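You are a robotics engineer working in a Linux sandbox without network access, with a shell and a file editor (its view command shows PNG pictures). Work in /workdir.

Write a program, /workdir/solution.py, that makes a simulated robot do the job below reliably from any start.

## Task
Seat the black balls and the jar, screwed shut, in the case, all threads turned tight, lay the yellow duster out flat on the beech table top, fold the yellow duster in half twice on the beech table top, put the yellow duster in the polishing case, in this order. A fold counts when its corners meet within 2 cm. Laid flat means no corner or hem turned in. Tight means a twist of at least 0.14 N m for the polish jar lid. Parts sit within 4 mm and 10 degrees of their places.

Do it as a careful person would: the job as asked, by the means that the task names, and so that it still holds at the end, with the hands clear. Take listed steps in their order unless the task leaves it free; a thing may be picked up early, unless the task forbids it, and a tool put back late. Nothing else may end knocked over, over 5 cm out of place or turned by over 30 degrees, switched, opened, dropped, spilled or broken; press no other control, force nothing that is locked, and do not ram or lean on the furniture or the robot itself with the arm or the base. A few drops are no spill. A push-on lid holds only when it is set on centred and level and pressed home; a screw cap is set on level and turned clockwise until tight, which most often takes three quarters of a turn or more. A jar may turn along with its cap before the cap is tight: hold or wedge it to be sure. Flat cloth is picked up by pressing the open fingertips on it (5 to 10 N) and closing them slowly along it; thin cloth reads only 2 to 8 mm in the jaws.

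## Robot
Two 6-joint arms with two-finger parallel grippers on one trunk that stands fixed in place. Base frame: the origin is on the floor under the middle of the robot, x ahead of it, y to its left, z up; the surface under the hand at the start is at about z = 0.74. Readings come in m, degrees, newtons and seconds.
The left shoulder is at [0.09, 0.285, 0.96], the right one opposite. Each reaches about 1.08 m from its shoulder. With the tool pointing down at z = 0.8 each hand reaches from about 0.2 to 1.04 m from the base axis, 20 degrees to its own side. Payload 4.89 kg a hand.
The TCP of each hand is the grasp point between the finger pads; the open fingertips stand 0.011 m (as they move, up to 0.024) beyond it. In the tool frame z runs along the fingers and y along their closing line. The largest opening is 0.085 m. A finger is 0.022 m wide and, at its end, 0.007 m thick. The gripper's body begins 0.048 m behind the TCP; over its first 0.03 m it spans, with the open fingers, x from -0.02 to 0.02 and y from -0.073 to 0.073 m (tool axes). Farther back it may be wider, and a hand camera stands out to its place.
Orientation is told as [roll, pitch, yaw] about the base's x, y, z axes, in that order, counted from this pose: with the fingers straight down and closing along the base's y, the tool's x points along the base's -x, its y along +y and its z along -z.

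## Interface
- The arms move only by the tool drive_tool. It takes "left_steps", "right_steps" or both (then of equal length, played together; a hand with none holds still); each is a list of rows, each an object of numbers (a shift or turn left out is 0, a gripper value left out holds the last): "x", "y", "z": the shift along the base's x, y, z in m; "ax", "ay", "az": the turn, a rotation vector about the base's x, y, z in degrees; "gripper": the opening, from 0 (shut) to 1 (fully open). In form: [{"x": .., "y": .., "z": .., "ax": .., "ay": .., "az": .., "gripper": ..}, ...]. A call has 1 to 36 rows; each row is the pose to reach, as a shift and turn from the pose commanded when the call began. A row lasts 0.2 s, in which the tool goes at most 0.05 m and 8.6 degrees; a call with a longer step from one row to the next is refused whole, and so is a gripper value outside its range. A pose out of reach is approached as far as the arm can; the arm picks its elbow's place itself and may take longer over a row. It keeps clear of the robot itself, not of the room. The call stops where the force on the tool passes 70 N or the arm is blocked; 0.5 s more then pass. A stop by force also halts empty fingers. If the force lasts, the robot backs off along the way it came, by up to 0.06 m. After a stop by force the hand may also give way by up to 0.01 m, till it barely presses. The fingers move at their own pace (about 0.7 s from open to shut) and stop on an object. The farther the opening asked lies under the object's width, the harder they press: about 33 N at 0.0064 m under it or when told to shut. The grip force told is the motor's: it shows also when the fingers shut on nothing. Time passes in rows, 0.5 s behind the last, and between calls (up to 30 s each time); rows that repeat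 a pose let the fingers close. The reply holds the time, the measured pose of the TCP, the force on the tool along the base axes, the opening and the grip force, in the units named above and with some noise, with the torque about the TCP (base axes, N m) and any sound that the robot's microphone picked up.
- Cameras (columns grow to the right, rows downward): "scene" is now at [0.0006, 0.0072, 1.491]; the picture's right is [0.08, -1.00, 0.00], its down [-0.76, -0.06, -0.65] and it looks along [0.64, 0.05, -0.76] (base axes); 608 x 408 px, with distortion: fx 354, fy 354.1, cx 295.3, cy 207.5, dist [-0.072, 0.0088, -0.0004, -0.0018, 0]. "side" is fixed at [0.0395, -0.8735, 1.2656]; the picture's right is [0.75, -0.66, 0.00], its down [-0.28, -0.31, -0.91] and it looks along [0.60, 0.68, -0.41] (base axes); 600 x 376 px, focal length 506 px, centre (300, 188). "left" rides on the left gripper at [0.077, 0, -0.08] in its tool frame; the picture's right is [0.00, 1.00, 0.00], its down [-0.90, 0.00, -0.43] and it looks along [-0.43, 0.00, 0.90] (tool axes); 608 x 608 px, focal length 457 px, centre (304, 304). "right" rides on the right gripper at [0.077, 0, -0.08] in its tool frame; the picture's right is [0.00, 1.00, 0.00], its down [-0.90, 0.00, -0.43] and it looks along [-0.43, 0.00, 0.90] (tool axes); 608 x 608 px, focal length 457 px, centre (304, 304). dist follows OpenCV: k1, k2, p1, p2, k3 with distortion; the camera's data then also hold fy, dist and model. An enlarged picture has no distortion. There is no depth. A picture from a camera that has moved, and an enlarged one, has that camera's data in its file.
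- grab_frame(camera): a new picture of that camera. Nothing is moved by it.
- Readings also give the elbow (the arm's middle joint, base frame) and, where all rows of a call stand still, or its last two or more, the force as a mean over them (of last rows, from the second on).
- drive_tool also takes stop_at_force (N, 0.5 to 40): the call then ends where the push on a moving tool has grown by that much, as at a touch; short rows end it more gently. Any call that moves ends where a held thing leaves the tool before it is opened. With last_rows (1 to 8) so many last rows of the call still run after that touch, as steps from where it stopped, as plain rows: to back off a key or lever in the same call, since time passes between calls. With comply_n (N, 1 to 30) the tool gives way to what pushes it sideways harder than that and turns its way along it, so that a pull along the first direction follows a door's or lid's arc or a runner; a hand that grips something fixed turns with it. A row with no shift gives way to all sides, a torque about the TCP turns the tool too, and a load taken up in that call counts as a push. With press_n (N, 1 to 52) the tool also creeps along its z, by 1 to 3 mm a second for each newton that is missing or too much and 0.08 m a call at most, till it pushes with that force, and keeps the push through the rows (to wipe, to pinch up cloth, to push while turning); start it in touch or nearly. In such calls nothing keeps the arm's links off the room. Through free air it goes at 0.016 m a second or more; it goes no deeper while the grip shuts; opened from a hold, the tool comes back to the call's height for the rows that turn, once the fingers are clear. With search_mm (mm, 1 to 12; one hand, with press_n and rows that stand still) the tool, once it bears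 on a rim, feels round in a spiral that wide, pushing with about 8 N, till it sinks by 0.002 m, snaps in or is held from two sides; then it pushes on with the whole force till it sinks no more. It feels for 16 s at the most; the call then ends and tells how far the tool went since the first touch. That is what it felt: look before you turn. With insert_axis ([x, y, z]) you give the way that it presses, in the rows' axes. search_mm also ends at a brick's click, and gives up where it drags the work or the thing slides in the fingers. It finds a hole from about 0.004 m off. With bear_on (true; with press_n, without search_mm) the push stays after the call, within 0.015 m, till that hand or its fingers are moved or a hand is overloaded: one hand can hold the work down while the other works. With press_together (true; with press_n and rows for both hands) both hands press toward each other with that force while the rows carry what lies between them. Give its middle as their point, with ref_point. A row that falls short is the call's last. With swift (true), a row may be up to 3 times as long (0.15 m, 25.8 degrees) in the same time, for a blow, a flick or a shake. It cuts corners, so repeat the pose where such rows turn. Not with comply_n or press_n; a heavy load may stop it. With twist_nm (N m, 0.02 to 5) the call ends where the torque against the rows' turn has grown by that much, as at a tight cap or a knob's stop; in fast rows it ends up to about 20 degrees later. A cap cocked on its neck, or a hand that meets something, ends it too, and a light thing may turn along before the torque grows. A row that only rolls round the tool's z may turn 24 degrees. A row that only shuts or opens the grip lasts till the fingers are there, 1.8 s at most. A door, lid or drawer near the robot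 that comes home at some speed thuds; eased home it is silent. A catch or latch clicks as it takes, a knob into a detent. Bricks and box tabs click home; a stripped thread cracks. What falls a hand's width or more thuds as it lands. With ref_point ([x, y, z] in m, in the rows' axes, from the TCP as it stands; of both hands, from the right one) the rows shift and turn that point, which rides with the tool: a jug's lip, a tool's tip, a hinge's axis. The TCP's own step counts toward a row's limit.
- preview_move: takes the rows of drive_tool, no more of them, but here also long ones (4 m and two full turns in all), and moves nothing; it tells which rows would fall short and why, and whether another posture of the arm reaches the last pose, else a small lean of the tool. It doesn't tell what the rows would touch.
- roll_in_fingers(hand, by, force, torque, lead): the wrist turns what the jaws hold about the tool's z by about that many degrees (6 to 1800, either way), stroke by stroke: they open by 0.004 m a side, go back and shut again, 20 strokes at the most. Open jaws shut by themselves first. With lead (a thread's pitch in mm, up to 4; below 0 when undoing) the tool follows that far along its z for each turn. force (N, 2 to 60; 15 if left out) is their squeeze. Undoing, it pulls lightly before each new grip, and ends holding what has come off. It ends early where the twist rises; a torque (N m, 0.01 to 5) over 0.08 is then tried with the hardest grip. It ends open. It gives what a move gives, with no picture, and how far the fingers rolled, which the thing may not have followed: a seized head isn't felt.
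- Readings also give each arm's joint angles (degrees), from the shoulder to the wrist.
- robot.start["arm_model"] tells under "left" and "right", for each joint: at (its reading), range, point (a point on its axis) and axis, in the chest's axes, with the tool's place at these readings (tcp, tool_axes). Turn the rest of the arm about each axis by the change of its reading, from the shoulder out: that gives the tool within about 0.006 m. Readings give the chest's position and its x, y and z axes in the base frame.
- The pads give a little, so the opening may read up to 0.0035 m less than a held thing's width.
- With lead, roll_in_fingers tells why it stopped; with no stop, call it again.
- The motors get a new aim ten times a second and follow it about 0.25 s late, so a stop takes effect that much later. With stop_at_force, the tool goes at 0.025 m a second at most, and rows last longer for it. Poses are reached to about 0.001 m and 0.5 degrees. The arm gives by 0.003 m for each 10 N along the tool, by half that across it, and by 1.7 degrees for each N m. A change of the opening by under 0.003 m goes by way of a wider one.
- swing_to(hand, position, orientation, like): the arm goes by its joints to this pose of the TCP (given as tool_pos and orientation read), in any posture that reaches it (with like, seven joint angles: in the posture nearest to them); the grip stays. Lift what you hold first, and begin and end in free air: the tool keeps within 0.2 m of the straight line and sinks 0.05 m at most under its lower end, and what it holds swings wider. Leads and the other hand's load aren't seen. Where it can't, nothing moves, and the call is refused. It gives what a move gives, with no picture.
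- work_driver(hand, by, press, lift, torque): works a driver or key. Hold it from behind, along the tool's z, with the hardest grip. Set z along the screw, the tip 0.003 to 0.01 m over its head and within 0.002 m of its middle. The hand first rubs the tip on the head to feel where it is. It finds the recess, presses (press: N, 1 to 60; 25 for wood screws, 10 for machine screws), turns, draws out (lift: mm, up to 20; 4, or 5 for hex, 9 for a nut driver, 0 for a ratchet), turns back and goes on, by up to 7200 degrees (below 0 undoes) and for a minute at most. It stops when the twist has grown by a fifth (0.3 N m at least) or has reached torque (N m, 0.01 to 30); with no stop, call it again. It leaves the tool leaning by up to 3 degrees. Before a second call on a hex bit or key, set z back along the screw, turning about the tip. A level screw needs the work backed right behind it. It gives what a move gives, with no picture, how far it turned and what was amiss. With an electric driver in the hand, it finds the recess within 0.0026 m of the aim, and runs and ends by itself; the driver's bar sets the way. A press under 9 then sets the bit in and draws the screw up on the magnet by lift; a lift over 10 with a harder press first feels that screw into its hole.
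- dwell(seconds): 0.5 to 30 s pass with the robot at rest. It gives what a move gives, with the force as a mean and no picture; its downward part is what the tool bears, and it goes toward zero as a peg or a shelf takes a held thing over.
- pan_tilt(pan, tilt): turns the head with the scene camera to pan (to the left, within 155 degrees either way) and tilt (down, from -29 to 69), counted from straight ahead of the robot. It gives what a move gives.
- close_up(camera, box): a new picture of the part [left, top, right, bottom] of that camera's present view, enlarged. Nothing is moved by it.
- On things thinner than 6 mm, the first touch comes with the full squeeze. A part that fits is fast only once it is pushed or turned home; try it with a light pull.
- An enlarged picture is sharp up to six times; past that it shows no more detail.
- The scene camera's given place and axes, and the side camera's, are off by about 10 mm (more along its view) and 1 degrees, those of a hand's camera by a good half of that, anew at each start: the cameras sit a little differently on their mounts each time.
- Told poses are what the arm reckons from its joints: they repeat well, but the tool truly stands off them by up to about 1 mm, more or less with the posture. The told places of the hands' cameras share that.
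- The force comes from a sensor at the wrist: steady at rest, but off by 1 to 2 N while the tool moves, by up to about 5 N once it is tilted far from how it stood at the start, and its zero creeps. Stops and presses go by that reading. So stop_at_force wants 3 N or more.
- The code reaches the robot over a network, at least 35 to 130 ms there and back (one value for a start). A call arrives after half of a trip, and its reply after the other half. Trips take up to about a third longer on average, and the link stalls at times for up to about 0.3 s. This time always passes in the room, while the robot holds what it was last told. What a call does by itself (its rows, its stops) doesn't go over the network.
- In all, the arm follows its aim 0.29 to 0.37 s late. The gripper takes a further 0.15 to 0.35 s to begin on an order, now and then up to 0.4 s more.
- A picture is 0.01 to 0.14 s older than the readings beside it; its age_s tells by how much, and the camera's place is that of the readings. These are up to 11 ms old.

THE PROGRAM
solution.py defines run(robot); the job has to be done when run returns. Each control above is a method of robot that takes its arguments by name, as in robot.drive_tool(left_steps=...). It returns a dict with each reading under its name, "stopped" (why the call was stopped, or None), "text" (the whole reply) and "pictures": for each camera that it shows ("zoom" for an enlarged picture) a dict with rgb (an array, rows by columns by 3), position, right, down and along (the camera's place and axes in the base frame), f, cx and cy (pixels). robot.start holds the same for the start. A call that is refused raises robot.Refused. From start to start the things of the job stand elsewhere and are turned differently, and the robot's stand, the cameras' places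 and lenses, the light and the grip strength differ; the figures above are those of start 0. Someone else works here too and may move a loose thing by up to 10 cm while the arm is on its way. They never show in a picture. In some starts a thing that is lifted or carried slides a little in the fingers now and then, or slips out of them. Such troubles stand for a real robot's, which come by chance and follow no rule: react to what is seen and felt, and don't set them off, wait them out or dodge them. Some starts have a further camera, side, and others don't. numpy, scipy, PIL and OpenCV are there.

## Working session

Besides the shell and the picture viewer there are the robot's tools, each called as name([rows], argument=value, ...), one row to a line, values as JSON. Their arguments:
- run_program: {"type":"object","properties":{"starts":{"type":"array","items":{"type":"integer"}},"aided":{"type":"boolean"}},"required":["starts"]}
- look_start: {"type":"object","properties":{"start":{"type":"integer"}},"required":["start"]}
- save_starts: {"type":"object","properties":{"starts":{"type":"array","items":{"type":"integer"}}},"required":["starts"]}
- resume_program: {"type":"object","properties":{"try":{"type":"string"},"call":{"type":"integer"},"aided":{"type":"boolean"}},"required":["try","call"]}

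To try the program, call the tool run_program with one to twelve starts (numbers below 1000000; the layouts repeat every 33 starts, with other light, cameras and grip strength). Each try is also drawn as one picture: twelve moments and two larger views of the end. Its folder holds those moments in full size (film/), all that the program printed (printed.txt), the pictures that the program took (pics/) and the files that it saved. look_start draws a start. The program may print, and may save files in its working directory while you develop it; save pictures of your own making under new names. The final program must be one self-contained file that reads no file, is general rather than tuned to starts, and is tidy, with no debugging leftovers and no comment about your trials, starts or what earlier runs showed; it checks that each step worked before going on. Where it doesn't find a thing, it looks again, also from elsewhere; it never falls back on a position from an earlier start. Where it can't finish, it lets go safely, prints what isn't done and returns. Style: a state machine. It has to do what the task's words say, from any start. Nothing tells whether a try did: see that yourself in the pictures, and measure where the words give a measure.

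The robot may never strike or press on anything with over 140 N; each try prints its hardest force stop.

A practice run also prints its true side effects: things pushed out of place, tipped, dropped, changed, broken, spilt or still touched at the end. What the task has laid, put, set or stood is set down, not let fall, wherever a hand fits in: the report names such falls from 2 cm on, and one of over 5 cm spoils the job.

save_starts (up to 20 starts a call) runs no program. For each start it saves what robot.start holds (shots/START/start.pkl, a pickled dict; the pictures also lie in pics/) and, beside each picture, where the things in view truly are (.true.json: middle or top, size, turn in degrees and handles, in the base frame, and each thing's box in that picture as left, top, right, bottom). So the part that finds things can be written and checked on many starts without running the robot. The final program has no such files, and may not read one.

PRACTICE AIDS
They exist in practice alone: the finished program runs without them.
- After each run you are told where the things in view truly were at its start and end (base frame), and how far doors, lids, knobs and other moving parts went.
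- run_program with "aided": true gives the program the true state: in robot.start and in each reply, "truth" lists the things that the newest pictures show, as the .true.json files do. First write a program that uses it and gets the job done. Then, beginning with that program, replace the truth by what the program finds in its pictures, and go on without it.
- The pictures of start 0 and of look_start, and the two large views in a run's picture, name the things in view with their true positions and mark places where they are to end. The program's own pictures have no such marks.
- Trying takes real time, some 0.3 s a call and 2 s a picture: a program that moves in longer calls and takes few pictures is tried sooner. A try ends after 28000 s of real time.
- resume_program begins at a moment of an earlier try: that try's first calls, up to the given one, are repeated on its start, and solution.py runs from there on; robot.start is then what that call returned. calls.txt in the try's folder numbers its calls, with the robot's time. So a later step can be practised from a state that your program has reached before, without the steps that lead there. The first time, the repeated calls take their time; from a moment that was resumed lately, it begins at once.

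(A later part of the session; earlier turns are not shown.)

resume_program(try="058_start208", call=293, aided=true)

```text
start 208: the program crashed; ended at 650 s after 15 calls; force stops 0; side effects: polish cloth is still touched; picture: runs/066_start208/film.png
truly, at the start (base frame, m): polish jar middle [0.475, -0.491, 0.763], turned -69.0 degrees; black ball middle [0.233, -0.771, 0.746], turned -24.0 degrees; black ball middle [0.163, -0.674, 0.746], turned -86.0 degrees; polish jar lid middle [0.335, -0.531, 0.746], turned -160.0 degrees; yellow duster middle [0.912, -0.26, 0.757], its own corners [[0.917, -0.239, 0.741], [0.84, -0.313, 0.741], [0.987, -0.338, 0.741], [0.978, -0.172, 0.741]], 29% lying open; beech table top top [0.688, -0.504, 0.74], turned 45.0 degrees; polishing case top [0.42, -0.682, 0.745], turned -135.0 degrees; ball rest middle [0.247, -0.626, 0.744], turned -45.0 degrees; polishing case middle [0.444, -0.706, 0.75], turned -135.0 degrees
truly, at the end (base frame, m): polish jar middle [0.51, -0.771, 0.767], turned -76.0 degrees; black ball middle [0.461, -0.822, 0.762], turned -47.0 degrees; polish jar lid middle [0.51, -0.771, 0.788], turned 115.0 degrees; yellow duster middle [0.641, -0.389, 0.958], its own corners [[0.663, -0.405, 0.863], [0.666, -0.385, 0.87], [0.668, -0.356, 0.919], [0.651, -0.354, 0.93]], 6% lying open; beech table top top [0.688, -0.504, 0.74], turned 45.0 degrees; polishing case middle [0.444, -0.707, 0.75], turned -134.0 degrees
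True 1.5125685791742451
Traceback (most recent call last):
  File "solution.py", line 2044, in run
    f.free(s)
    ~~~~~~^^^
  File "solution.py", line 1641, in free
    rig.move(caught, station(caught, 0.03, 0.33), stop_at_force=25)
    ~~~~~~~~^^^^^^^^^^^^^^^^^^^^^^^^^^^^^^^^^^^^^^^^^^^^^^^^^^^^^^^
  File "solution.py", line 309, in move
    self.move_all({hand: path}, **options)
    ~~~~~~~~~~~~~^^^^^^^^^^^^^^^^^^^^^^^^^
  File "solution.py", line 303, in move_all
    raise Setback(stopped)
<run_path>.Setback: stopped in row 2 (right hand): the force on the tool changed by as much as was asked; the commanded pose now lies on the row's line, as far along as the tool got
```

```bash
cd /workdir && cat src/a_core.py src/f_bench.py
```

```text
"""Packs the polishing case: both balls, the jar screwed shut, then the duster, spread and folded twice.

Lengths are in metres and angles in degrees, in the base frame. A pose is (x, y, z, yaw, lean_x, lean_y):
the TCP, the tool's turn about the vertical, and the horizontal way and amount by which the fingers lean.
"""
import contextlib
import enum
import functools
import itertools
import math
from collections import Counter, namedtuple

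import cv2
import numpy as np
from scipy import ndimage
from scipy.optimize import least_squares, minimize
from scipy.spatial.distance import cdist
from scipy.spatial.transform import Rotation

HANDS = ("left", "right")
OTHER = {"left": "right", "right": "left"}
UP = np.array([0.0, 0.0, 1.0])

# The robot
TOOL_DOWN = np.diag([-1.0, 1.0, -1.0])
CAMERA_PLACE = np.array([0.077, 0.0, -0.08])
CAMERA_AXES = np.array([[0.0, 1.0, 0.0], [-0.9026, 0.0, -0.4305], [-0.4305, 0.0, 0.9026]]).T
FULL_OPEN = 0.085
FINGER_HALF_WIDTH = 0.011
TRUNK_ROOM, WALL_ROOM = 0.33, 0.16
ROW_KEYS = ("x", "y", "z", "ax", "ay", "az")
MAX_ROWS = 36

# The things
TABLE_Z = 0.74
BALL_RADIUS = 0.0064
REST_LIFT = 0.0048
JAR_FLATS, JAR_SHOULDER, JAR_HEIGHT, NECK_RADIUS, POLISH_RADIUS = 0.042, 0.034, 0.045, 0.0165, 0.0147
LID_RADIUS, LID_HEIGHT, THREAD_DEPTH = 0.0205, 0.012, 0.005
CASE_HALF, CASE_HEIGHT, CASE_FLOOR = np.array([0.1385, 0.1043]), 0.020, 0.005
TRAY_AT, TRAY_HALF = np.array([-0.034, 0.0]), 0.0975
POCKET_AT = np.array([0.0922, 0.0])
SOCKETS_AT = np.array([[0.0922, 0.07], [0.0922, -0.07]])
DUSTER_SIDE = 0.293


class Setback(Exception):
    """A step did not work out; the state machine recovers and tries it again."""


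class Missing(Setback):
    """A part was looked for from all sides, in vain."""


# ---------------------------------------------------------------- geometry

def unit(vector):
    return vector / max(math.hypot(*vector), 1e-9)


def distance(a, b):
    return math.dist(a, b)


def heading(angle):
    return np.array([np.cos(np.radians(angle)), np.sin(np.radians(angle))])


def bearing(vector):
    return math.degrees(math.atan2(vector[1], vector[0]))


def wrap(angle, period=360.0):
    return (angle + period / 2) % period - period / 2


def above(points, height):
    """Points of the plan at a height over the table."""
    points = np.asarray(points, float)[..., :2]
    return np.concatenate([points, np.full(points.shape[:-1] + (1,), TABLE_Z + height)], axis=-1)


def ring(centre, radius, count=24, start=0.0):
    return np.asarray(centre)[:2] + radius * heading(start + np.arange(count) * 360 / count).T


def rectangle(half):
    return np.array([[1, 1], [-1, 1], [-1, -1], [1, -1]]) * half


def midpoints(corners):
    return (corners + np.roll(corners, 1, axis=0)) / 2


def divided(rows, parts=4):
    """The rows, with others set in evenly between them."""
    return np.vstack([rows[:1]] + [np.linspace(a, b, parts + 1)[1:] for a, b in itertools.pairwise(rows)])


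class Frame:
    """An origin and a direction in the plan."""

    def __init__(self, origin, angle):
        self.origin, self.angle = np.array(origin, float), float(angle)
        self.axes = np.array([heading(angle), heading(angle + 90)])

    def to_base(self, points):
        return self.origin + np.asarray(points) @ self.axes

    def to_local(self, points):
        return (np.asarray(points)[..., :2] - self.origin) @ self.axes.T


def rotation(vector):
    return cv2.Rodrigues(np.radians(vector))[0]


def tool_axes(pose):
    return rotation([pose[5], -pose[4], 0.0]) @ rotation([0.0, 0.0, pose[3]]) @ TOOL_DOWN


def turn_between(pose, goal):
    return Rotation.from_matrix(tool_axes(goal) @ tool_axes(pose).T).as_rotvec(degrees=True)


def shifted(pose, shift):
    moved = np.array(pose, float)
    moved[:len(shift)] += shift
    return moved


def raised(pose, rise):
    return shifted(pose, UP * rise)


def tip_length(width):
    """How far the fingertips stand beyond the TCP; they swing on an arc as they close."""
    return 0.057 * np.sqrt(1 - (width / 0.114 - 0.103) ** 2) - 0.0329


def pose_with(offset, point, yaw, lean=(0.0, 0.0)):
    """The pose that brings a place given in tool axes to a point."""
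    pose = np.r_[point, yaw, lean]
    return shifted(pose, -tool_axes(pose) @ offset)


def place_of(offset, pose):
    return pose[:3] + tool_axes(pose) @ offset


TIP = UP * tip_length(0.0)


# ---------------------------------------------------------------- arms

class Arm:
    """Reach and outline of one arm, taken from the robot's own joint model."""

    def __init__(self, model, chest):
        point, axis = np.array(model["point"]) + chest, np.array(model["axis"])
        tcp = np.array(model["tcp"]) + chest
        self.base = point[0]
        self.upper = np.linalg.norm(np.cross(point[3] - point[1], axis[1]))
        self.fore = np.linalg.norm(np.cross(point[4] - point[3], axis[1]))
        self.inset = (point[5] - point[0]) @ axis[1]
        self.knuckle = abs((point[6] - point[5]) @ axis[5])
        self.tool = abs((tcp - point[5]) @ axis[6])

    def azimuth(self, point):
        out = np.asarray(point)[:2] - self.base[:2]
        return bearing(out) - np.degrees(math.asin(self.inset / max(math.hypot(*out), abs(self.inset))))

    def wrist(self, pose):
        """The three wrist joints, from the forearm's end to the tool's root."""
        along = tool_axes(pose)[:, 2]
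        root = pose[:3] - self.tool * along
        x, y = heading(self.azimuth(root) + 90)
        middle = root - self.knuckle * unit(np.array([-along[2] * y, along[2] * x, along[0] * y - along[1] * x]))
        return middle - (self.inset * x, self.inset * y, 0.0), middle, root

    def wrist_is_clear(self, pose, height=-TABLE_Z):
        """Whether the wrist's joints keep off the trunk, and this high over the table."""
        return all(math.hypot(x, y) > TRUNK_ROOM and z > TABLE_Z + height for x, y, z in self.wrist(pose))

    def spare(self, pose):
        """The stretch that the arm has left at a pose; below zero it is out of reach."""
        end, middle, root = self.wrist(pose)
        roughly = pose[3] - self.azimuth(root)
        roll = roughly + wrap(bearing((middle - root) @ tool_axes(pose)) - roughly)
        return self.upper + self.fore - 0.010 - distance(end, self.base) if abs(roll) < 165 else -1.0

    def leaning(self, offset, point, yaw, lean=(0.0, 0.0), most=60):
        """Like pose_with, leaning outward as much as it takes to reach; None if that is too much."""
        out = heading(self.azimuth(point))
        for more in range(0, most + 1, 2):
            pose = pose_with(offset, point, yaw, lean + more * out)
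            if self.spare(pose) >= 0:
                return pose
        return None

    def pitching(self, offset, point, yaw, tilt=0.0, most=34):
        """Like leaning, but about the fingers' closing line only, which thus stays level."""
        sense = np.sign(heading(yaw) @ heading(self.azimuth(point))) or 1.0
        for pitch in np.arange(tilt * sense, most + 1, 2) * sense:
            pose = pose_with(offset, point, yaw, pitch * heading(yaw))
            if min(self.spare(pose), self.spare(raised(pose, 0.04))) >= 0:
                return pose
        return None

    def lifted(self, pose, height):
        """A pose over the given one with the TCP at least this high, leaning as reach asks."""
        point = above(pose, max(height, pose[2] - TABLE_Z))
        reached = self.leaning(np.zeros(3), point, pose[3], pose[4:])
        return np.r_[point, pose[3:]] if reached is None else reached

    def spheres(self, pose):
        """Centres and radii of spheres that cover the forearm, wrist, gripper and camera."""
        end, middle, root = self.wrist(pose)
        span, way = distance(end, self.base), unit(end - self.base)
        along = (span ** 2 + self.upper ** 2 - self.fore ** 2) / (2 * span)
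        elbow = self.base + along * way + np.sqrt(max(self.upper ** 2 - along ** 2, 0)) * unit(UP - way * way[2])
        gripper = np.array([[0, 0, 0.01], [0, 0.03, -0.03], [0, -0.03, -0.03], [0, 0.035, -0.065],
                            [0, -0.035, -0.065], CAMERA_PLACE, [0, 0, -0.11], [0, 0, -0.15], [0, 0, -0.19]])
        centres = np.vstack([np.linspace(elbow, end, 7), (end + middle) / 2, middle, root,
                             pose[:3] + gripper @ tool_axes(pose).T])
        return centres, np.r_[[0.06] * 10, 0.02, [0.027] * 4, 0.03, [0.048] * 3]


class Rig:
    """The robot's calls, with its latest readings, the hand cameras' true mounts and a count of hard stops."""

    def __init__(self, robot):
        self.robot = robot
        self.readings = dict(robot.start)
        chest = np.array(robot.start["chest position"])
        self.arms = {hand: Arm(robot.start["arm_model"][hand], chest) for hand in HANDS}
        self.mounts = {hand: np.zeros(6) for hand in HANDS}
        self.facing = 0.0
        self.knocks = 0

    def call(self, name, **arguments):
        reply = getattr(self.robot, name)(**arguments)
        self.readings.update(reply)
        self.knocks += "passed its limit" in (reply.get("stopped") or "")
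        DBG.call(self, name, arguments, reply)  #DBG
        return reply

    def width(self, hand):
        return self.readings[hand + "_width"]

    def force(self, hand):
        return np.array(self.readings[hand + "_ft_force"])

    def pose(self, hand):
        position = np.array(self.readings[hand + "_tool_pos"])
        turn = Rotation.from_euler("xyz", self.readings[hand + "_orientation"], degrees=True)
        along = turn.apply(-UP)
        lean = unit(along[:2]) * np.degrees(np.arctan2(np.linalg.norm(along[:2]), -along[2]))
        upright = Rotation.from_rotvec([-lean[1], lean[0], 0.0], degrees=True) * turn
        azimuth = self.arms[hand].azimuth(position)
        return np.r_[position, azimuth + wrap(upright.as_rotvec(degrees=True)[2] - azimuth), lean]

    def gap(self, poses):
        """The least room between the two arms at these poses."""
        (left, left_radii), (right, right_radii) = (self.arms[hand].spheres(poses[hand]) for hand in HANDS)
        return (cdist(left, right) - left_radii[:, None] - right_radii).min()

    def follow(self, paths, pace=0.045, turn_pace=7.5, width=None, **options):
        """Moves the hands together through their lists of poses; returns why that was stopped, or None."""
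        tracks = {hand: [self.pose(hand)] for hand in paths}
        for goals in zip(*paths.values()):
            legs = [(track[-1], goal) for track, goal in zip(tracks.values(), goals)]
            length = max(max(distance(a[:3], b[:3]) / pace, distance(a[3:], b[3:]) / turn_pace) for a, b in legs)
            for track, (a, b) in zip(tracks.values(), legs):
                track.extend(np.linspace(a, b, int(length) + 2)[1:])
        done, last = 0, len(next(iter(tracks.values()))) - 1
        while done < last:
            end = min(done + MAX_ROWS, last)
            while any(distance(pose[3:], track[done][3:]) > 150
                      for track in tracks.values() for pose in track[done:end + 1]):
                end -= 1
            steps = {hand + "_steps": [self.row(track[done], pose, width) for pose in track[done + 1:end + 1]]
                     for hand, track in tracks.items()}
            stopped = self.call("drive_tool", **steps, **options)["stopped"]
            if stopped:
                return stopped
            done = end
        return None

    @staticmethod
    def row(origin, pose, width):
        row = dict(zip(ROW_KEYS, np.r_[pose[:3] - origin[:3], turn_between(origin, pose)].tolist()))
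        if width is not None:
            row["gripper"] = float(np.clip(width / FULL_OPEN, 0, 1))
        return row

    def move_all(self, paths, **options):
        """Like follow, for moves that have to arrive."""
        if any(pose is None for path in paths.values() for pose in path):
            raise Setback("a pose is out of reach")
        stopped = self.follow(paths, **options)
        if stopped:
            raise Setback(stopped)
        for hand, path in paths.items():
            if distance(self.pose(hand)[:3], path[-1][:3]) > 0.015:
                raise Setback(f"the {hand} hand fell short of its goal")

    def move(self, hand, *path, **options):
        self.move_all({hand: path}, **options)

    def travel(self, goals, height=0.11, width=None):
        """Takes hands to poses by ways that keep this high over the table; a hand with none draws back."""
        if any(goal is None for goal in goals.values()):
            raise Setback("a pose is out of reach")
        ways = {hand: self.way_to(hand, goals.get(hand, self.rest(hand)), height) for hand in HANDS}
        crossings = zip(*(np.linspace(*way[:2], 12)[1:] for way in ways.values()))
        if goals and any(self.gap(dict(zip(HANDS, poses))) < 0.015 for poses in crossings):
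            self.travel({})
            ways = {hand: self.way_to(hand, goal, height) for hand, goal in goals.items()}
        self.move_all(ways, width=width)

    def way_to(self, hand, goal, height):
        return [self.arms[hand].lifted(pose, height) for pose in (self.pose(hand), goal)] + [goal]

    def rest(self, hand):
        """A hand's pose on its own side, out of the other's way and view."""
        arm = self.arms[hand]
        place = above(arm.base[:2] + 0.48 * heading(self.facing + (15 if hand == "left" else -15)), 0.3)
        return np.r_[place, arm.azimuth(place), 0, 0]

    def touch(self, hand, depth, force=4.0):
        """Sinks by at most this depth; tells whether the tool met something."""
        return bool(self.follow({hand: [raised(self.pose(hand), -depth)]}, pace=0.003, stop_at_force=force))

    def grip(self, hands, *widths, **options):
        rows = [{"gripper": float(np.clip(width / FULL_OPEN, 0, 1))} for width in widths]
        self.call("drive_tool", **{hand + "_steps": rows for hand in hands}, **options)

    def view(self, hand):
        picture = self.call("grab_frame", camera=hand)["pictures"][hand]
        return View.of_hand(picture, self.pose(hand), self.mounts[hand])

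    def sighting(self, hand, point, reach, yaw=None, lean=(0.0, 0.0)):
        """The pose whose camera sees a point from this far, clear of the fingers."""
        arm = self.arms[hand]
        offset = CAMERA_PLACE + reach * CAMERA_AXES @ unit(np.array([0.0, -0.17, 1.0]))
        return arm.leaning(offset, point, arm.azimuth(point) if yaw is None else yaw, np.array(lean))

    def look(self, hand, point, reach, yaw=None, lean=(0.0, 0.0)):
        self.travel({hand: self.sighting(hand, point, reach, yaw, lean)}, width=FULL_OPEN)
        self.call("dwell", seconds=0.5)
        return self.view(hand)



# ---------------------------------------------------------------- looking about

class Bench:
    """What is known of the table and the case, and the ways to look at them."""

    def __init__(self, rig):
        self.rig = rig
        self.table = self.half = self.case = None
        self.views = []
        self.calibrated = set()

    def find_table(self, attempt):
        rig = self.rig
        views = [View(rig.robot.start["pictures"]["scene"])]
        if attempt:
            for pan in (-50, 50, 0):
                rig.call("pan_tilt", pan=pan, tilt=58 - 8 * attempt)
                views.append(View(rig.call("grab_frame", camera="scene")["pictures"]["scene"]))
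        found = find_table(views)
        if found is None:
            raise Setback("the table is not in sight")
        self.table, self.half = found
        rig.facing = self.table.angle

    def on_table(self, point, margin):
        """The nearest point that lies this far inside the table's edges."""
        limit = self.half - margin
        return self.table.to_base(np.clip(self.table.to_local(point), -limit, limit))

    def calibrate(self, attempt):
        """Finds how each hand camera sits, from the grain of the table seen from five sides."""
        rig = self.rig
        for hand in [hand for hand in HANDS if hand not in self.calibrated]:
            arm = rig.arms[hand]
            way = heading(bearing(self.table.origin - arm.base[:2]) + 15 * (0, 1, -1)[attempt % 3])
            spot = above(self.on_table(arm.base[:2] + (0.55 + 0.04 * attempt) * way, 0.14), 0.0)
            out = arm.azimuth(spot)
            shots = []
            for turn, reach, lean in ((0, 0.36, (0, 0)), (-75, 0.28, (0, 12)), (0, 0.27, (-15, 0)),
                                      (10, 0.30, (14, 0)), (75, 0.28, (0, -12))):
                view = rig.look(hand, spot, reach, out + turn, Frame((0, 0), out).to_base(lean))
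                shots.append((view.picture, rig.pose(hand)))
            mount = find_mount(shots, spot)
            if mount is None:
                raise Setback(f"the {hand} camera's pictures do not agree")
            rig.mounts[hand] = mount
            self.calibrated.add(hand)

    def nearer_hand(self, point):
        return min(HANDS, key=lambda hand: distance(self.rig.arms[hand].base[:2], point[:2]))

    def overview(self, point, reach, turn=0.0, lean=0.0):
        """A view of a point of the table by the nearer hand, turned and leaning outward by so much."""
        point = self.table.to_base(np.clip(self.table.to_local(point), -self.half, self.half - (WALL_ROOM, 0)))
        hand = self.nearer_hand(point)
        azimuth = self.rig.arms[hand].azimuth(point)
        return self.rig.look(hand, above(point, 0.0), reach, azimuth + turn, lean * heading(azimuth))

    def survey(self, attempt=0):
        """Takes pictures of the whole table top, and finds its edges and the case in them."""
        spots = np.array([[-0.4, 0.55], [-0.4, -0.05], [-0.4, -0.6]]) + 0.15 * heading(120 * attempt) * (attempt > 0)
        self.views = [self.overview(spot, 0.55) for spot in self.table.to_base(spots * self.half)]
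        self.table, self.half = find_table(self.views) or (self.table, self.half)
        case = next(filter(None, (find_case(view, self.table) for view in self.views[::-1])), None)
        if case is None:
            raise Setback("the case is not in sight")
        self.case = case

    def search_views(self):
        """Yields views of the table: those at hand, then new ones, then closer ones from other sides."""
        yield from self.views[::-1]
        self.survey()
        yield from self.views[::-1]
        for along, depth in itertools.product(np.linspace(-0.8, 0.8, 5), (-0.55, 0.4)):
            yield self.overview(self.table.to_base(self.half * (depth, along)), 0.36, turn=60 * np.sign(depth))

    def see_case(self):
        """Measures the case anew; returns a close view of its seats."""
        for _ in range(2):
            view = self.overview(self.case.to_base(POCKET_AT - (0.015, 0)), 0.26)
            case, clarity = fit_case(view, self.case)
            DBG.log("case", case.origin, case.angle, clarity); DBG.pics[-1]["tag"] = "case"  #DBG
            if clarity > 0.33:
                self.case = case
                return view
            self.survey()
        raise Setback("the case's rims do not show")
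```

```bash
cd /workdir && cat src/h_fingers.py src/j_job.py
```

```text
# ---------------------------------------------------------------- handling cloth

# A hold closes the fingers along a bearing: astride a point or, with a sweep, one finger from that point to the other.
# It then takes the point through its stops: rows of x, y, height over the table, turn, and lean in x and y.
Hold = namedtuple("Hold", "point closing sweep stops")
Move = namedtuple("Move", "cost routes")
PINCH_FORCE, STROKE_FORCE = 7, 5
PINCH_WIDTH, EDGE_WIDTH, SLIDE_WIDTH = 0.036, 0.057, 0.08
ONE_LAYER, TWO_LAYERS = 0.0013, 0.0018


def stop(point, height, turn=0.0, lean=(0.0, 0.0)):
    return np.r_[point, height, turn, lean]


def carried(point, first, way):
    """The stops of a point that rides with a frame through a list of frames and heights."""
    turns = np.unwrap([0] + [frame.angle - first.angle for frame, _ in way], period=360)[1:]
    return [stop(frame.to_base(first.to_local(point)), height, turn) for (frame, height), turn in zip(way, turns)]


def cheapest(moves):
    return min(filter(None, moves), key=lambda move: move.cost, default=None)


def lower_tip(yaw, lean, width):
    """The end, in tool axes, of the lower pad of a hand that leans along its closing line."""
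    return np.array([0.0, -np.sign(heading(yaw + 90) @ lean) * width / 2, tip_length(width)])


class Fingers:
    """Plans and makes the moves of one or both hands on cloth."""

    def __init__(self, rig):
        self.rig = rig

    def postures(self, hand, hold, slack, tilts):
        """The poses in which a hand can begin a hold, each with its cost and the tilt that it keeps."""
        arm, postures = self.rig.arms[hand], []
        azimuths = [arm.azimuth(point) for point in (hold.point, hold.stops[-1])]
        for turn, side, tilt in itertools.product(range(-slack, slack + 1, 15), (90, -90), tilts):
            yaw = azimuths[0] + wrap(hold.closing + side + turn - azimuths[0])
            wound = max(abs(yaw - azimuths[0]), abs(yaw + hold.stops[-1][3] - azimuths[1]))
            middle = above(hold.point + hold.sweep / 2 * heading(hold.closing + turn), 0.0)
            pose = arm.pitching(TIP, middle, yaw, tilt) if wound < 155 else None
            if pose is not None:
                postures.append((abs(turn) / 25 + np.linalg.norm(pose[4:]) / 20 + (wound / 140) ** 3, pose, tilt))
        return postures

    def route(self, hand, hold, first, tilt):
        """A hold's poses: open, closed, and through its stops; None if one is out of reach."""
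        arm, line = self.rig.arms[hand], heading(first[3] + 90)
        sweep = hold.sweep * np.sign(line @ heading(hold.closing))
        poses = [first, shifted(first, sweep / 2 * line)]
        for x, y, height, turn, *lean in divided(hold.stops):
            yaw = first[3] + turn
            point = above((x, y) + sweep * heading(yaw + 90), height)
            if height < 0.021 and not any(lean):
                pose = arm.pitching(TIP, point, yaw, tilt, 44)
            else:
                pose = arm.leaning(TIP, point, yaw, lean + tilt * heading(yaw), 76)
            if pose is None or np.linalg.norm(pose[4:]) > 50 + 60 * height:
                return None
            poses.append(pose)
        return [raised(pose, FINGER_HALF_WIDTH * np.sin(np.radians(np.linalg.norm(pose[4:])))) for pose in poses]

    def plan(self, holds, slack=0):
        """The cheapest move that gives one or two holds to the hands, or None."""
        tilts = (0,) if len(holds) == 1 else (0, 10, -10, 20, -20)
        postures = {(hand, index): self.postures(hand, hold, slack, tilts)
                    for hand in HANDS for index, hold in enumerate(holds)}

        @functools.cache
        def route(hand, index, choice):
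            return self.route(hand, holds[index], *postures[hand, index][choice][1:])

        def best(hands):
            options = [[(posture[0], hand, index, choice) for choice, posture in enumerate(postures[hand, index])]
                       for index, hand in enumerate(hands)]
            for picks in sorted(itertools.product(*options), key=lambda picks: sum(pick[0] for pick in picks))[:250]:
                routes = {pick[1]: route(*pick[1:]) for pick in picks}
                if all(routes.values()) and (len(holds) == 1 or all(
                        self.rig.gap(dict(zip(routes, poses))) > 0.02 for poses in zip(*routes.values()))):
                    leans = [distance(poses[-1][4:], hold.stops[-1][4:])
                             for poses, hold in zip(routes.values(), holds)]
                    return Move(sum(pick[0] for pick in picks) + sum(leans) / 30, routes)
            return None

        return cheapest(map(best, itertools.permutations(HANDS, len(holds))))

    def edge_plan(self, approach, stops):
        """A move that leads the lower fingertip under an edge and takes that through some stops, or None."""
        moves, lean = [], stops[0][4:]
        for hand, arm in self.rig.arms.items():
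            yaw = arm.azimuth(approach[0]) + wrap(bearing(lean) + 90 - arm.azimuth(approach[0]), 180)
            route = [pose_with(lower_tip(yaw, lean, EDGE_WIDTH), point, yaw, lean) for point in approach]
            route += [pose_with(TIP, above(row, row[2]), yaw + row[3], row[4:]) for row in divided(stops, 2)]
            spare = min(map(arm.spare, route))
            if spare > 0 and arm.wrist_is_clear(route[0]):
                moves.append(Move(-spare, {hand: route}))
        return cheapest(moves)

    def slide_plan(self, start, end, turn, lag):
        """A move that keeps both open fingertips on the table between two points, and overturns by a lag; or None."""
        moves = []
        for (hand, arm), roll in itertools.product(self.rig.arms.items(), range(-60, 61, 15)):
            yaw = arm.azimuth(start) + roll - (turn + lag) / 2
            route = [arm.pitching(UP * tip_length(SLIDE_WIDTH), above(point, 0.0), yaw + angle)
                     for point, angle in ((start, 0), (end, turn + lag), (end, turn))]
            if all(pose is not None for pose in route):
                lean = sum(np.linalg.norm(pose[4:]) for pose in route[:2])
                moves.append(Move(lean / 25 + abs(roll) / 300, {hand: route}))
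        return cheapest(moves)

    def hover(self, poses, width, height=0.12):
        """Brings the hands over these poses."""
        self.rig.travel({hand: self.rig.arms[hand].lifted(pose, height) for hand, pose in poses.items()}, height, width)

    def press(self, hands, force, depth=0.035):
        for hand in hands:
            self.rig.touch(hand, depth)
        self.rig.call("drive_tool", **{hand + "_steps": [{"z": 0.0}] * 5 for hand in hands}, press_n=force)

    def land(self, move, width, force, floor=0.0):
        """Presses the fingertips on the cloth where a move begins; it may lie this high over the table."""
        if move is None:
            raise Setback("the duster lies out of reach")
        poses = {hand: raised(route[0], floor) for hand, route in move.routes.items()}
        self.hover(poses, width)
        self.rig.move_all({hand: [raised(pose, 0.04), raised(pose, 0.014)] for hand, pose in poses.items()}, pace=0.025)
        self.press(poses, force, floor + 0.035)

    def rub(self, shifts, widths, force):
        """Takes the pressed fingertips slowly from one opening to another while the hands shift."""
        shares, steps = np.r_[np.linspace(0, 1, 12), 1], {}
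        for hand, shift in shifts.items():
            pose = self.rig.pose(hand)
            steps[hand + "_steps"] = [self.rig.row(pose, shifted(pose, late * shift), np.interp(share, (0, 1), widths))
                                      for late, share in itertools.pairwise(shares)]
        if self.rig.call("drive_tool", **steps, press_n=force)["stopped"]:
            self.rig.grip(shifts, widths[1], widths[1], press_n=force)

    def begin(self, move, widths, force, floor=0.0):
        self.land(move, widths[0], force, floor)
        self.rub({hand: route[1] - route[0] for hand, route in move.routes.items()}, widths, force)
        self.rig.follow({hand: [raised(self.rig.pose(hand), 0.007)] for hand in move.routes}, pace=0.002)

    def pinch(self, move, width, floor=0.0, force=PINCH_FORCE):
        self.begin(move, (width, 0.0), force, floor)
        self.check_hold(move.routes)

    def check_hold(self, hands, least=ONE_LAYER):
        DBG.widths(hands)  #DBG
        if min(map(self.rig.width, hands)) < least:
            raise Setback("the fingers have no hold of the duster")

    def clamp(self, move):
        """Brings the lower finger up under an overhanging edge, and takes hold."""
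        (hand, route), = move.routes.items()
        self.hover({hand: route[0]}, EDGE_WIDTH)
        self.rig.move(hand, raised(route[0], 0.04), route[0], pace=0.02)
        self.rig.move(hand, *route[1:3], pace=0.007)
        self.close_down(hand)

    def close_down(self, hand):
        """Shuts the upper finger on the lower one, which keeps its place."""
        pose = self.rig.pose(hand)
        yaw, lean = pose[3], pose[4:]
        anchor = raised(place_of(lower_tip(yaw, lean, EDGE_WIDTH), pose), 0.001)
        rows = [self.rig.row(pose, pose_with(lower_tip(yaw, lean, width), anchor, yaw, lean), width)
                for width in np.r_[np.linspace(EDGE_WIDTH, 0, 10), 0, 0]]
        self.rig.call("drive_tool", **{hand + "_steps": rows})

    def drag(self, routes):
        """Takes the pressed fingertips along these routes from where they are, and lifts them off."""
        rig = self.rig
        rig.follow({hand: [shifted(rig.pose(hand), pose - route[0]) for pose in route[1:]]
                    for hand, route in routes.items()}, pace=0.012, turn_pace=5, press_n=STROKE_FORCE)
        self.withdraw(routes)

    def slide(self, move, width):
        self.land(move, width, STROKE_FORCE, floor=0.01)
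        self.drag(move.routes)

    def carry(self, move, first=2, last=None, pace=0.025):
        self.rig.move_all({hand: route[first:last] for hand, route in move.routes.items()}, pace=pace)
        if last:
            self.check_hold(move.routes)

    def stretch(self, move, slack):
        """Draws the hands apart until the held hem is taut; returns the move, widened to match."""
        rig = self.rig
        poses = {hand: rig.pose(hand) for hand in HANDS}
        out = {hand: unit(place_of(TIP, poses[hand]) - place_of(TIP, poses[OTHER[hand]])) for hand in HANDS}
        taut = rig.follow({hand: [shifted(poses[hand], out[hand] * slack / 2)] for hand in HANDS},
                          pace=0.002, stop_at_force=3)
        gain = distance(rig.pose("left")[:3], poses["left"][:3]) - 0.004 * bool(taut)
        return move._replace(routes={hand: [shifted(pose, gain * out[hand]) for pose in route]
                                     for hand, route in move.routes.items()})

    def withdraw(self, hands):
        rig = self.rig
        rig.follow({hand: [rig.arms[hand].lifted(rig.pose(hand), 0.1)] for hand in hands}, pace=0.02)

    def brush_off(self, shifts, rise):
        """Opens the fingers a little and shifts them off the cloth, which lays the held part down."""
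        rig = self.rig
        rig.follow({hand: [raised(rig.pose(hand), rise / 3)] * 3 for hand in shifts}, width=0.016)
        ends = {hand: shifted(rig.pose(hand), np.r_[shift, rise]) for hand, shift in shifts.items()}
        rig.follow({hand: [rig.arms[hand].lifted(end, 0)] for hand, end in ends.items()}, pace=0.01)
        self.withdraw(shifts)

    def unpinch(self, move, width):
        """Makes a move's last leg pressed on the cloth and opens on the way, which draws the pinched folds flat."""
        shifts = {}
        for hand, route in move.routes.items():
            step, line = route[-4] - route[-5], heading(route[-5][3] + 90)
            shifts[hand] = np.r_[line * np.copysign(math.hypot(*step[:2]), line @ step[:2]), step[2:]]
        self.press(shifts, STROKE_FORCE)
        self.rub(shifts, (0.004, width + 0.004), STROKE_FORCE)
        if max(map(np.linalg.norm, shifts.values())) > 0.001:
            self.drag({hand: route[-4:] for hand, route in move.routes.items()})
        else:
            self.withdraw(shifts)


# ---------------------------------------------------------------- the state machine

class State(enum.Enum):
    """The states, each with what it sees to and how often it may be entered."""
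    FIND_TABLE = ("finding the table", 4)
    CALIBRATE = ("measuring the hand cameras", 5)
    SURVEY = ("finding the case", 5)
    BALLS = ("seating the balls", 16)
    JAR = ("seating the jar", 14)
    RIGHT_JAR = ("standing the jar up", 5)
    LID = ("screwing the jar shut", 10)
    INSPECT = ("looking at the duster", 170)
    FREE = ("freeing the duster from the fingers", 4)
    SPREAD = ("laying the duster flat", 110)
    FOLD_ONCE = ("the first fold", 14)
    FOLD_TWICE = ("the second fold", 24)
    STOW = ("putting the duster in the case", 20)
    CHECK = ("the last check", 5)
    DONE = ("nothing", 1)


AFTER_SETBACK = {State.RIGHT_JAR: State.JAR, State.FREE: State.INSPECT, State.SPREAD: State.INSPECT,
                 State.FOLD_ONCE: State.INSPECT, State.FOLD_TWICE: State.INSPECT, State.STOW: State.INSPECT}
MOST_KNOCKS = 3


class Job:
    """Runs the states; each has a method of its name that makes one attempt and returns the next state."""

    def __init__(self, robot):
        self.rig = Rig(robot)
        self.bench = Bench(self.rig)
        self.packer, self.folder = Packer(self.bench), Folder(self.bench)
        self.shape = None

    def find_table(self, attempt):
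        self.bench.find_table(attempt)
        return State.CALIBRATE

    def calibrate(self, attempt):
        self.bench.calibrate(attempt)
        return State.SURVEY

    def survey(self, attempt):
        self.bench.survey(attempt)
        return State.BALLS

    def balls(self, _):
        return State.JAR if self.packer.seat_balls() else State.BALLS

    def jar(self, _):
        try:
            return State.LID if self.packer.seat_jar() else State.JAR
        except Missing:
            return State.RIGHT_JAR

    def right_jar(self, _):
        self.packer.right_jar()
        return State.JAR

    def lid(self, _):
        return State.INSPECT if self.packer.screw_lid() else State.LID

    def inspect(self, _):
        folder, folds = self.folder, len(self.folder.spines)
        self.shape = folder.see()
        if self.shape.meets_fingers():
            return State.FREE
        if not folder.is_neat(self.shape):
            return State.SPREAD
        if folds == 2:
            return State.CHECK if folder.is_stowed(self.shape) else State.STOW
        if min(map(folder.room_by_case, self.shape.outline[::10])) < 0.005:
            return State.SPREAD
        return State.FOLD_TWICE if folds else State.FOLD_ONCE

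    def free(self, _):
        self.folder.free(self.shape)
        return State.INSPECT

    def spread(self, _):
        self.folder.spread(self.shape)
        return State.INSPECT

    def fold_once(self, _):
        if not self.folder.square(self.shape):
            self.folder.fold_once(self.shape)
        return State.INSPECT

    def fold_twice(self, _):
        self.folder.fold_twice(self.shape)
        return State.INSPECT

    def stow(self, _):
        self.bench.see_case()
        self.folder.stow(self.shape)
        return State.INSPECT

    def check(self, _):
        view = self.bench.see_case()
        if self.packer.free_seats(view, BALL):
            return State.BALLS
        return State.JAR if self.packer.free_seats(view, LID) else State.DONE

    def let_go(self):
        """Sets down whatever the hands still hold, the duster well inside the table, and lifts them clear."""
        rig = self.rig
        holding = [hand for hand in HANDS if rig.width(hand) > 0.0005
                   and (rig.width(hand) < 0.01 or rig.readings[hand + "_grip_force"] > 5)]
        with contextlib.suppress(Setback, rig.robot.Refused):
            poses = {hand: rig.pose(hand) for hand in holding if rig.width(hand) < 0.01}
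            if any(pose[2] > TABLE_Z + 0.04 for pose in poses.values()):
                middle = np.mean([pose[:2] for pose in poses.values()], axis=0)
                shift = self.bench.on_table(middle, 0.24) - middle
                rig.travel({hand: rig.arms[hand].lifted(np.r_[above(pose[:2] + shift, 0), pose[3], 0, 0], 0.09)
                            for hand, pose in poses.items()}, 0.3)
        for hand in HANDS:
            with contextlib.suppress(rig.robot.Refused):
                if hand in holding:
                    rig.touch(hand, rig.pose(hand)[2] - TABLE_Z)
        for hand in HANDS:
            with contextlib.suppress(rig.robot.Refused):
                if rig.pose(hand)[2] < TABLE_Z + 0.1:
                    rig.follow({hand: [raised(rig.pose(hand), 0.002)] * 3}, width=rig.width(hand) + 0.016)
                    self.folder.fingers.withdraw([hand])

    def run(self):
        state, visits = State.FIND_TABLE, Counter()
        state = getattr(self, "first", state)  #DBG
        while state is not State.DONE and visits[state] < state.value[1] and self.rig.knocks < MOST_KNOCKS:
            visits[state] += 1
            DBG.log("STATE", state.name); DBG.hook(self, state)  #DBG
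            try:
                state = getattr(self, state.name.lower())(visits[state] - 1)
            except (Setback, self.rig.robot.Refused) as trouble:
                print(f"Setback in {state.value[0]}: {trouble}")
                DBG.note(setback=str(trouble))  #DBG
                self.let_go()
                state = AFTER_SETBACK.get(state, state)
        with contextlib.suppress(Setback, self.rig.robot.Refused):
            self.rig.travel({})
        print("The job is done." if state is State.DONE else f"Not done: {state.value[0]} and what follows it.")


def run(robot):
    Job(robot).run()
```

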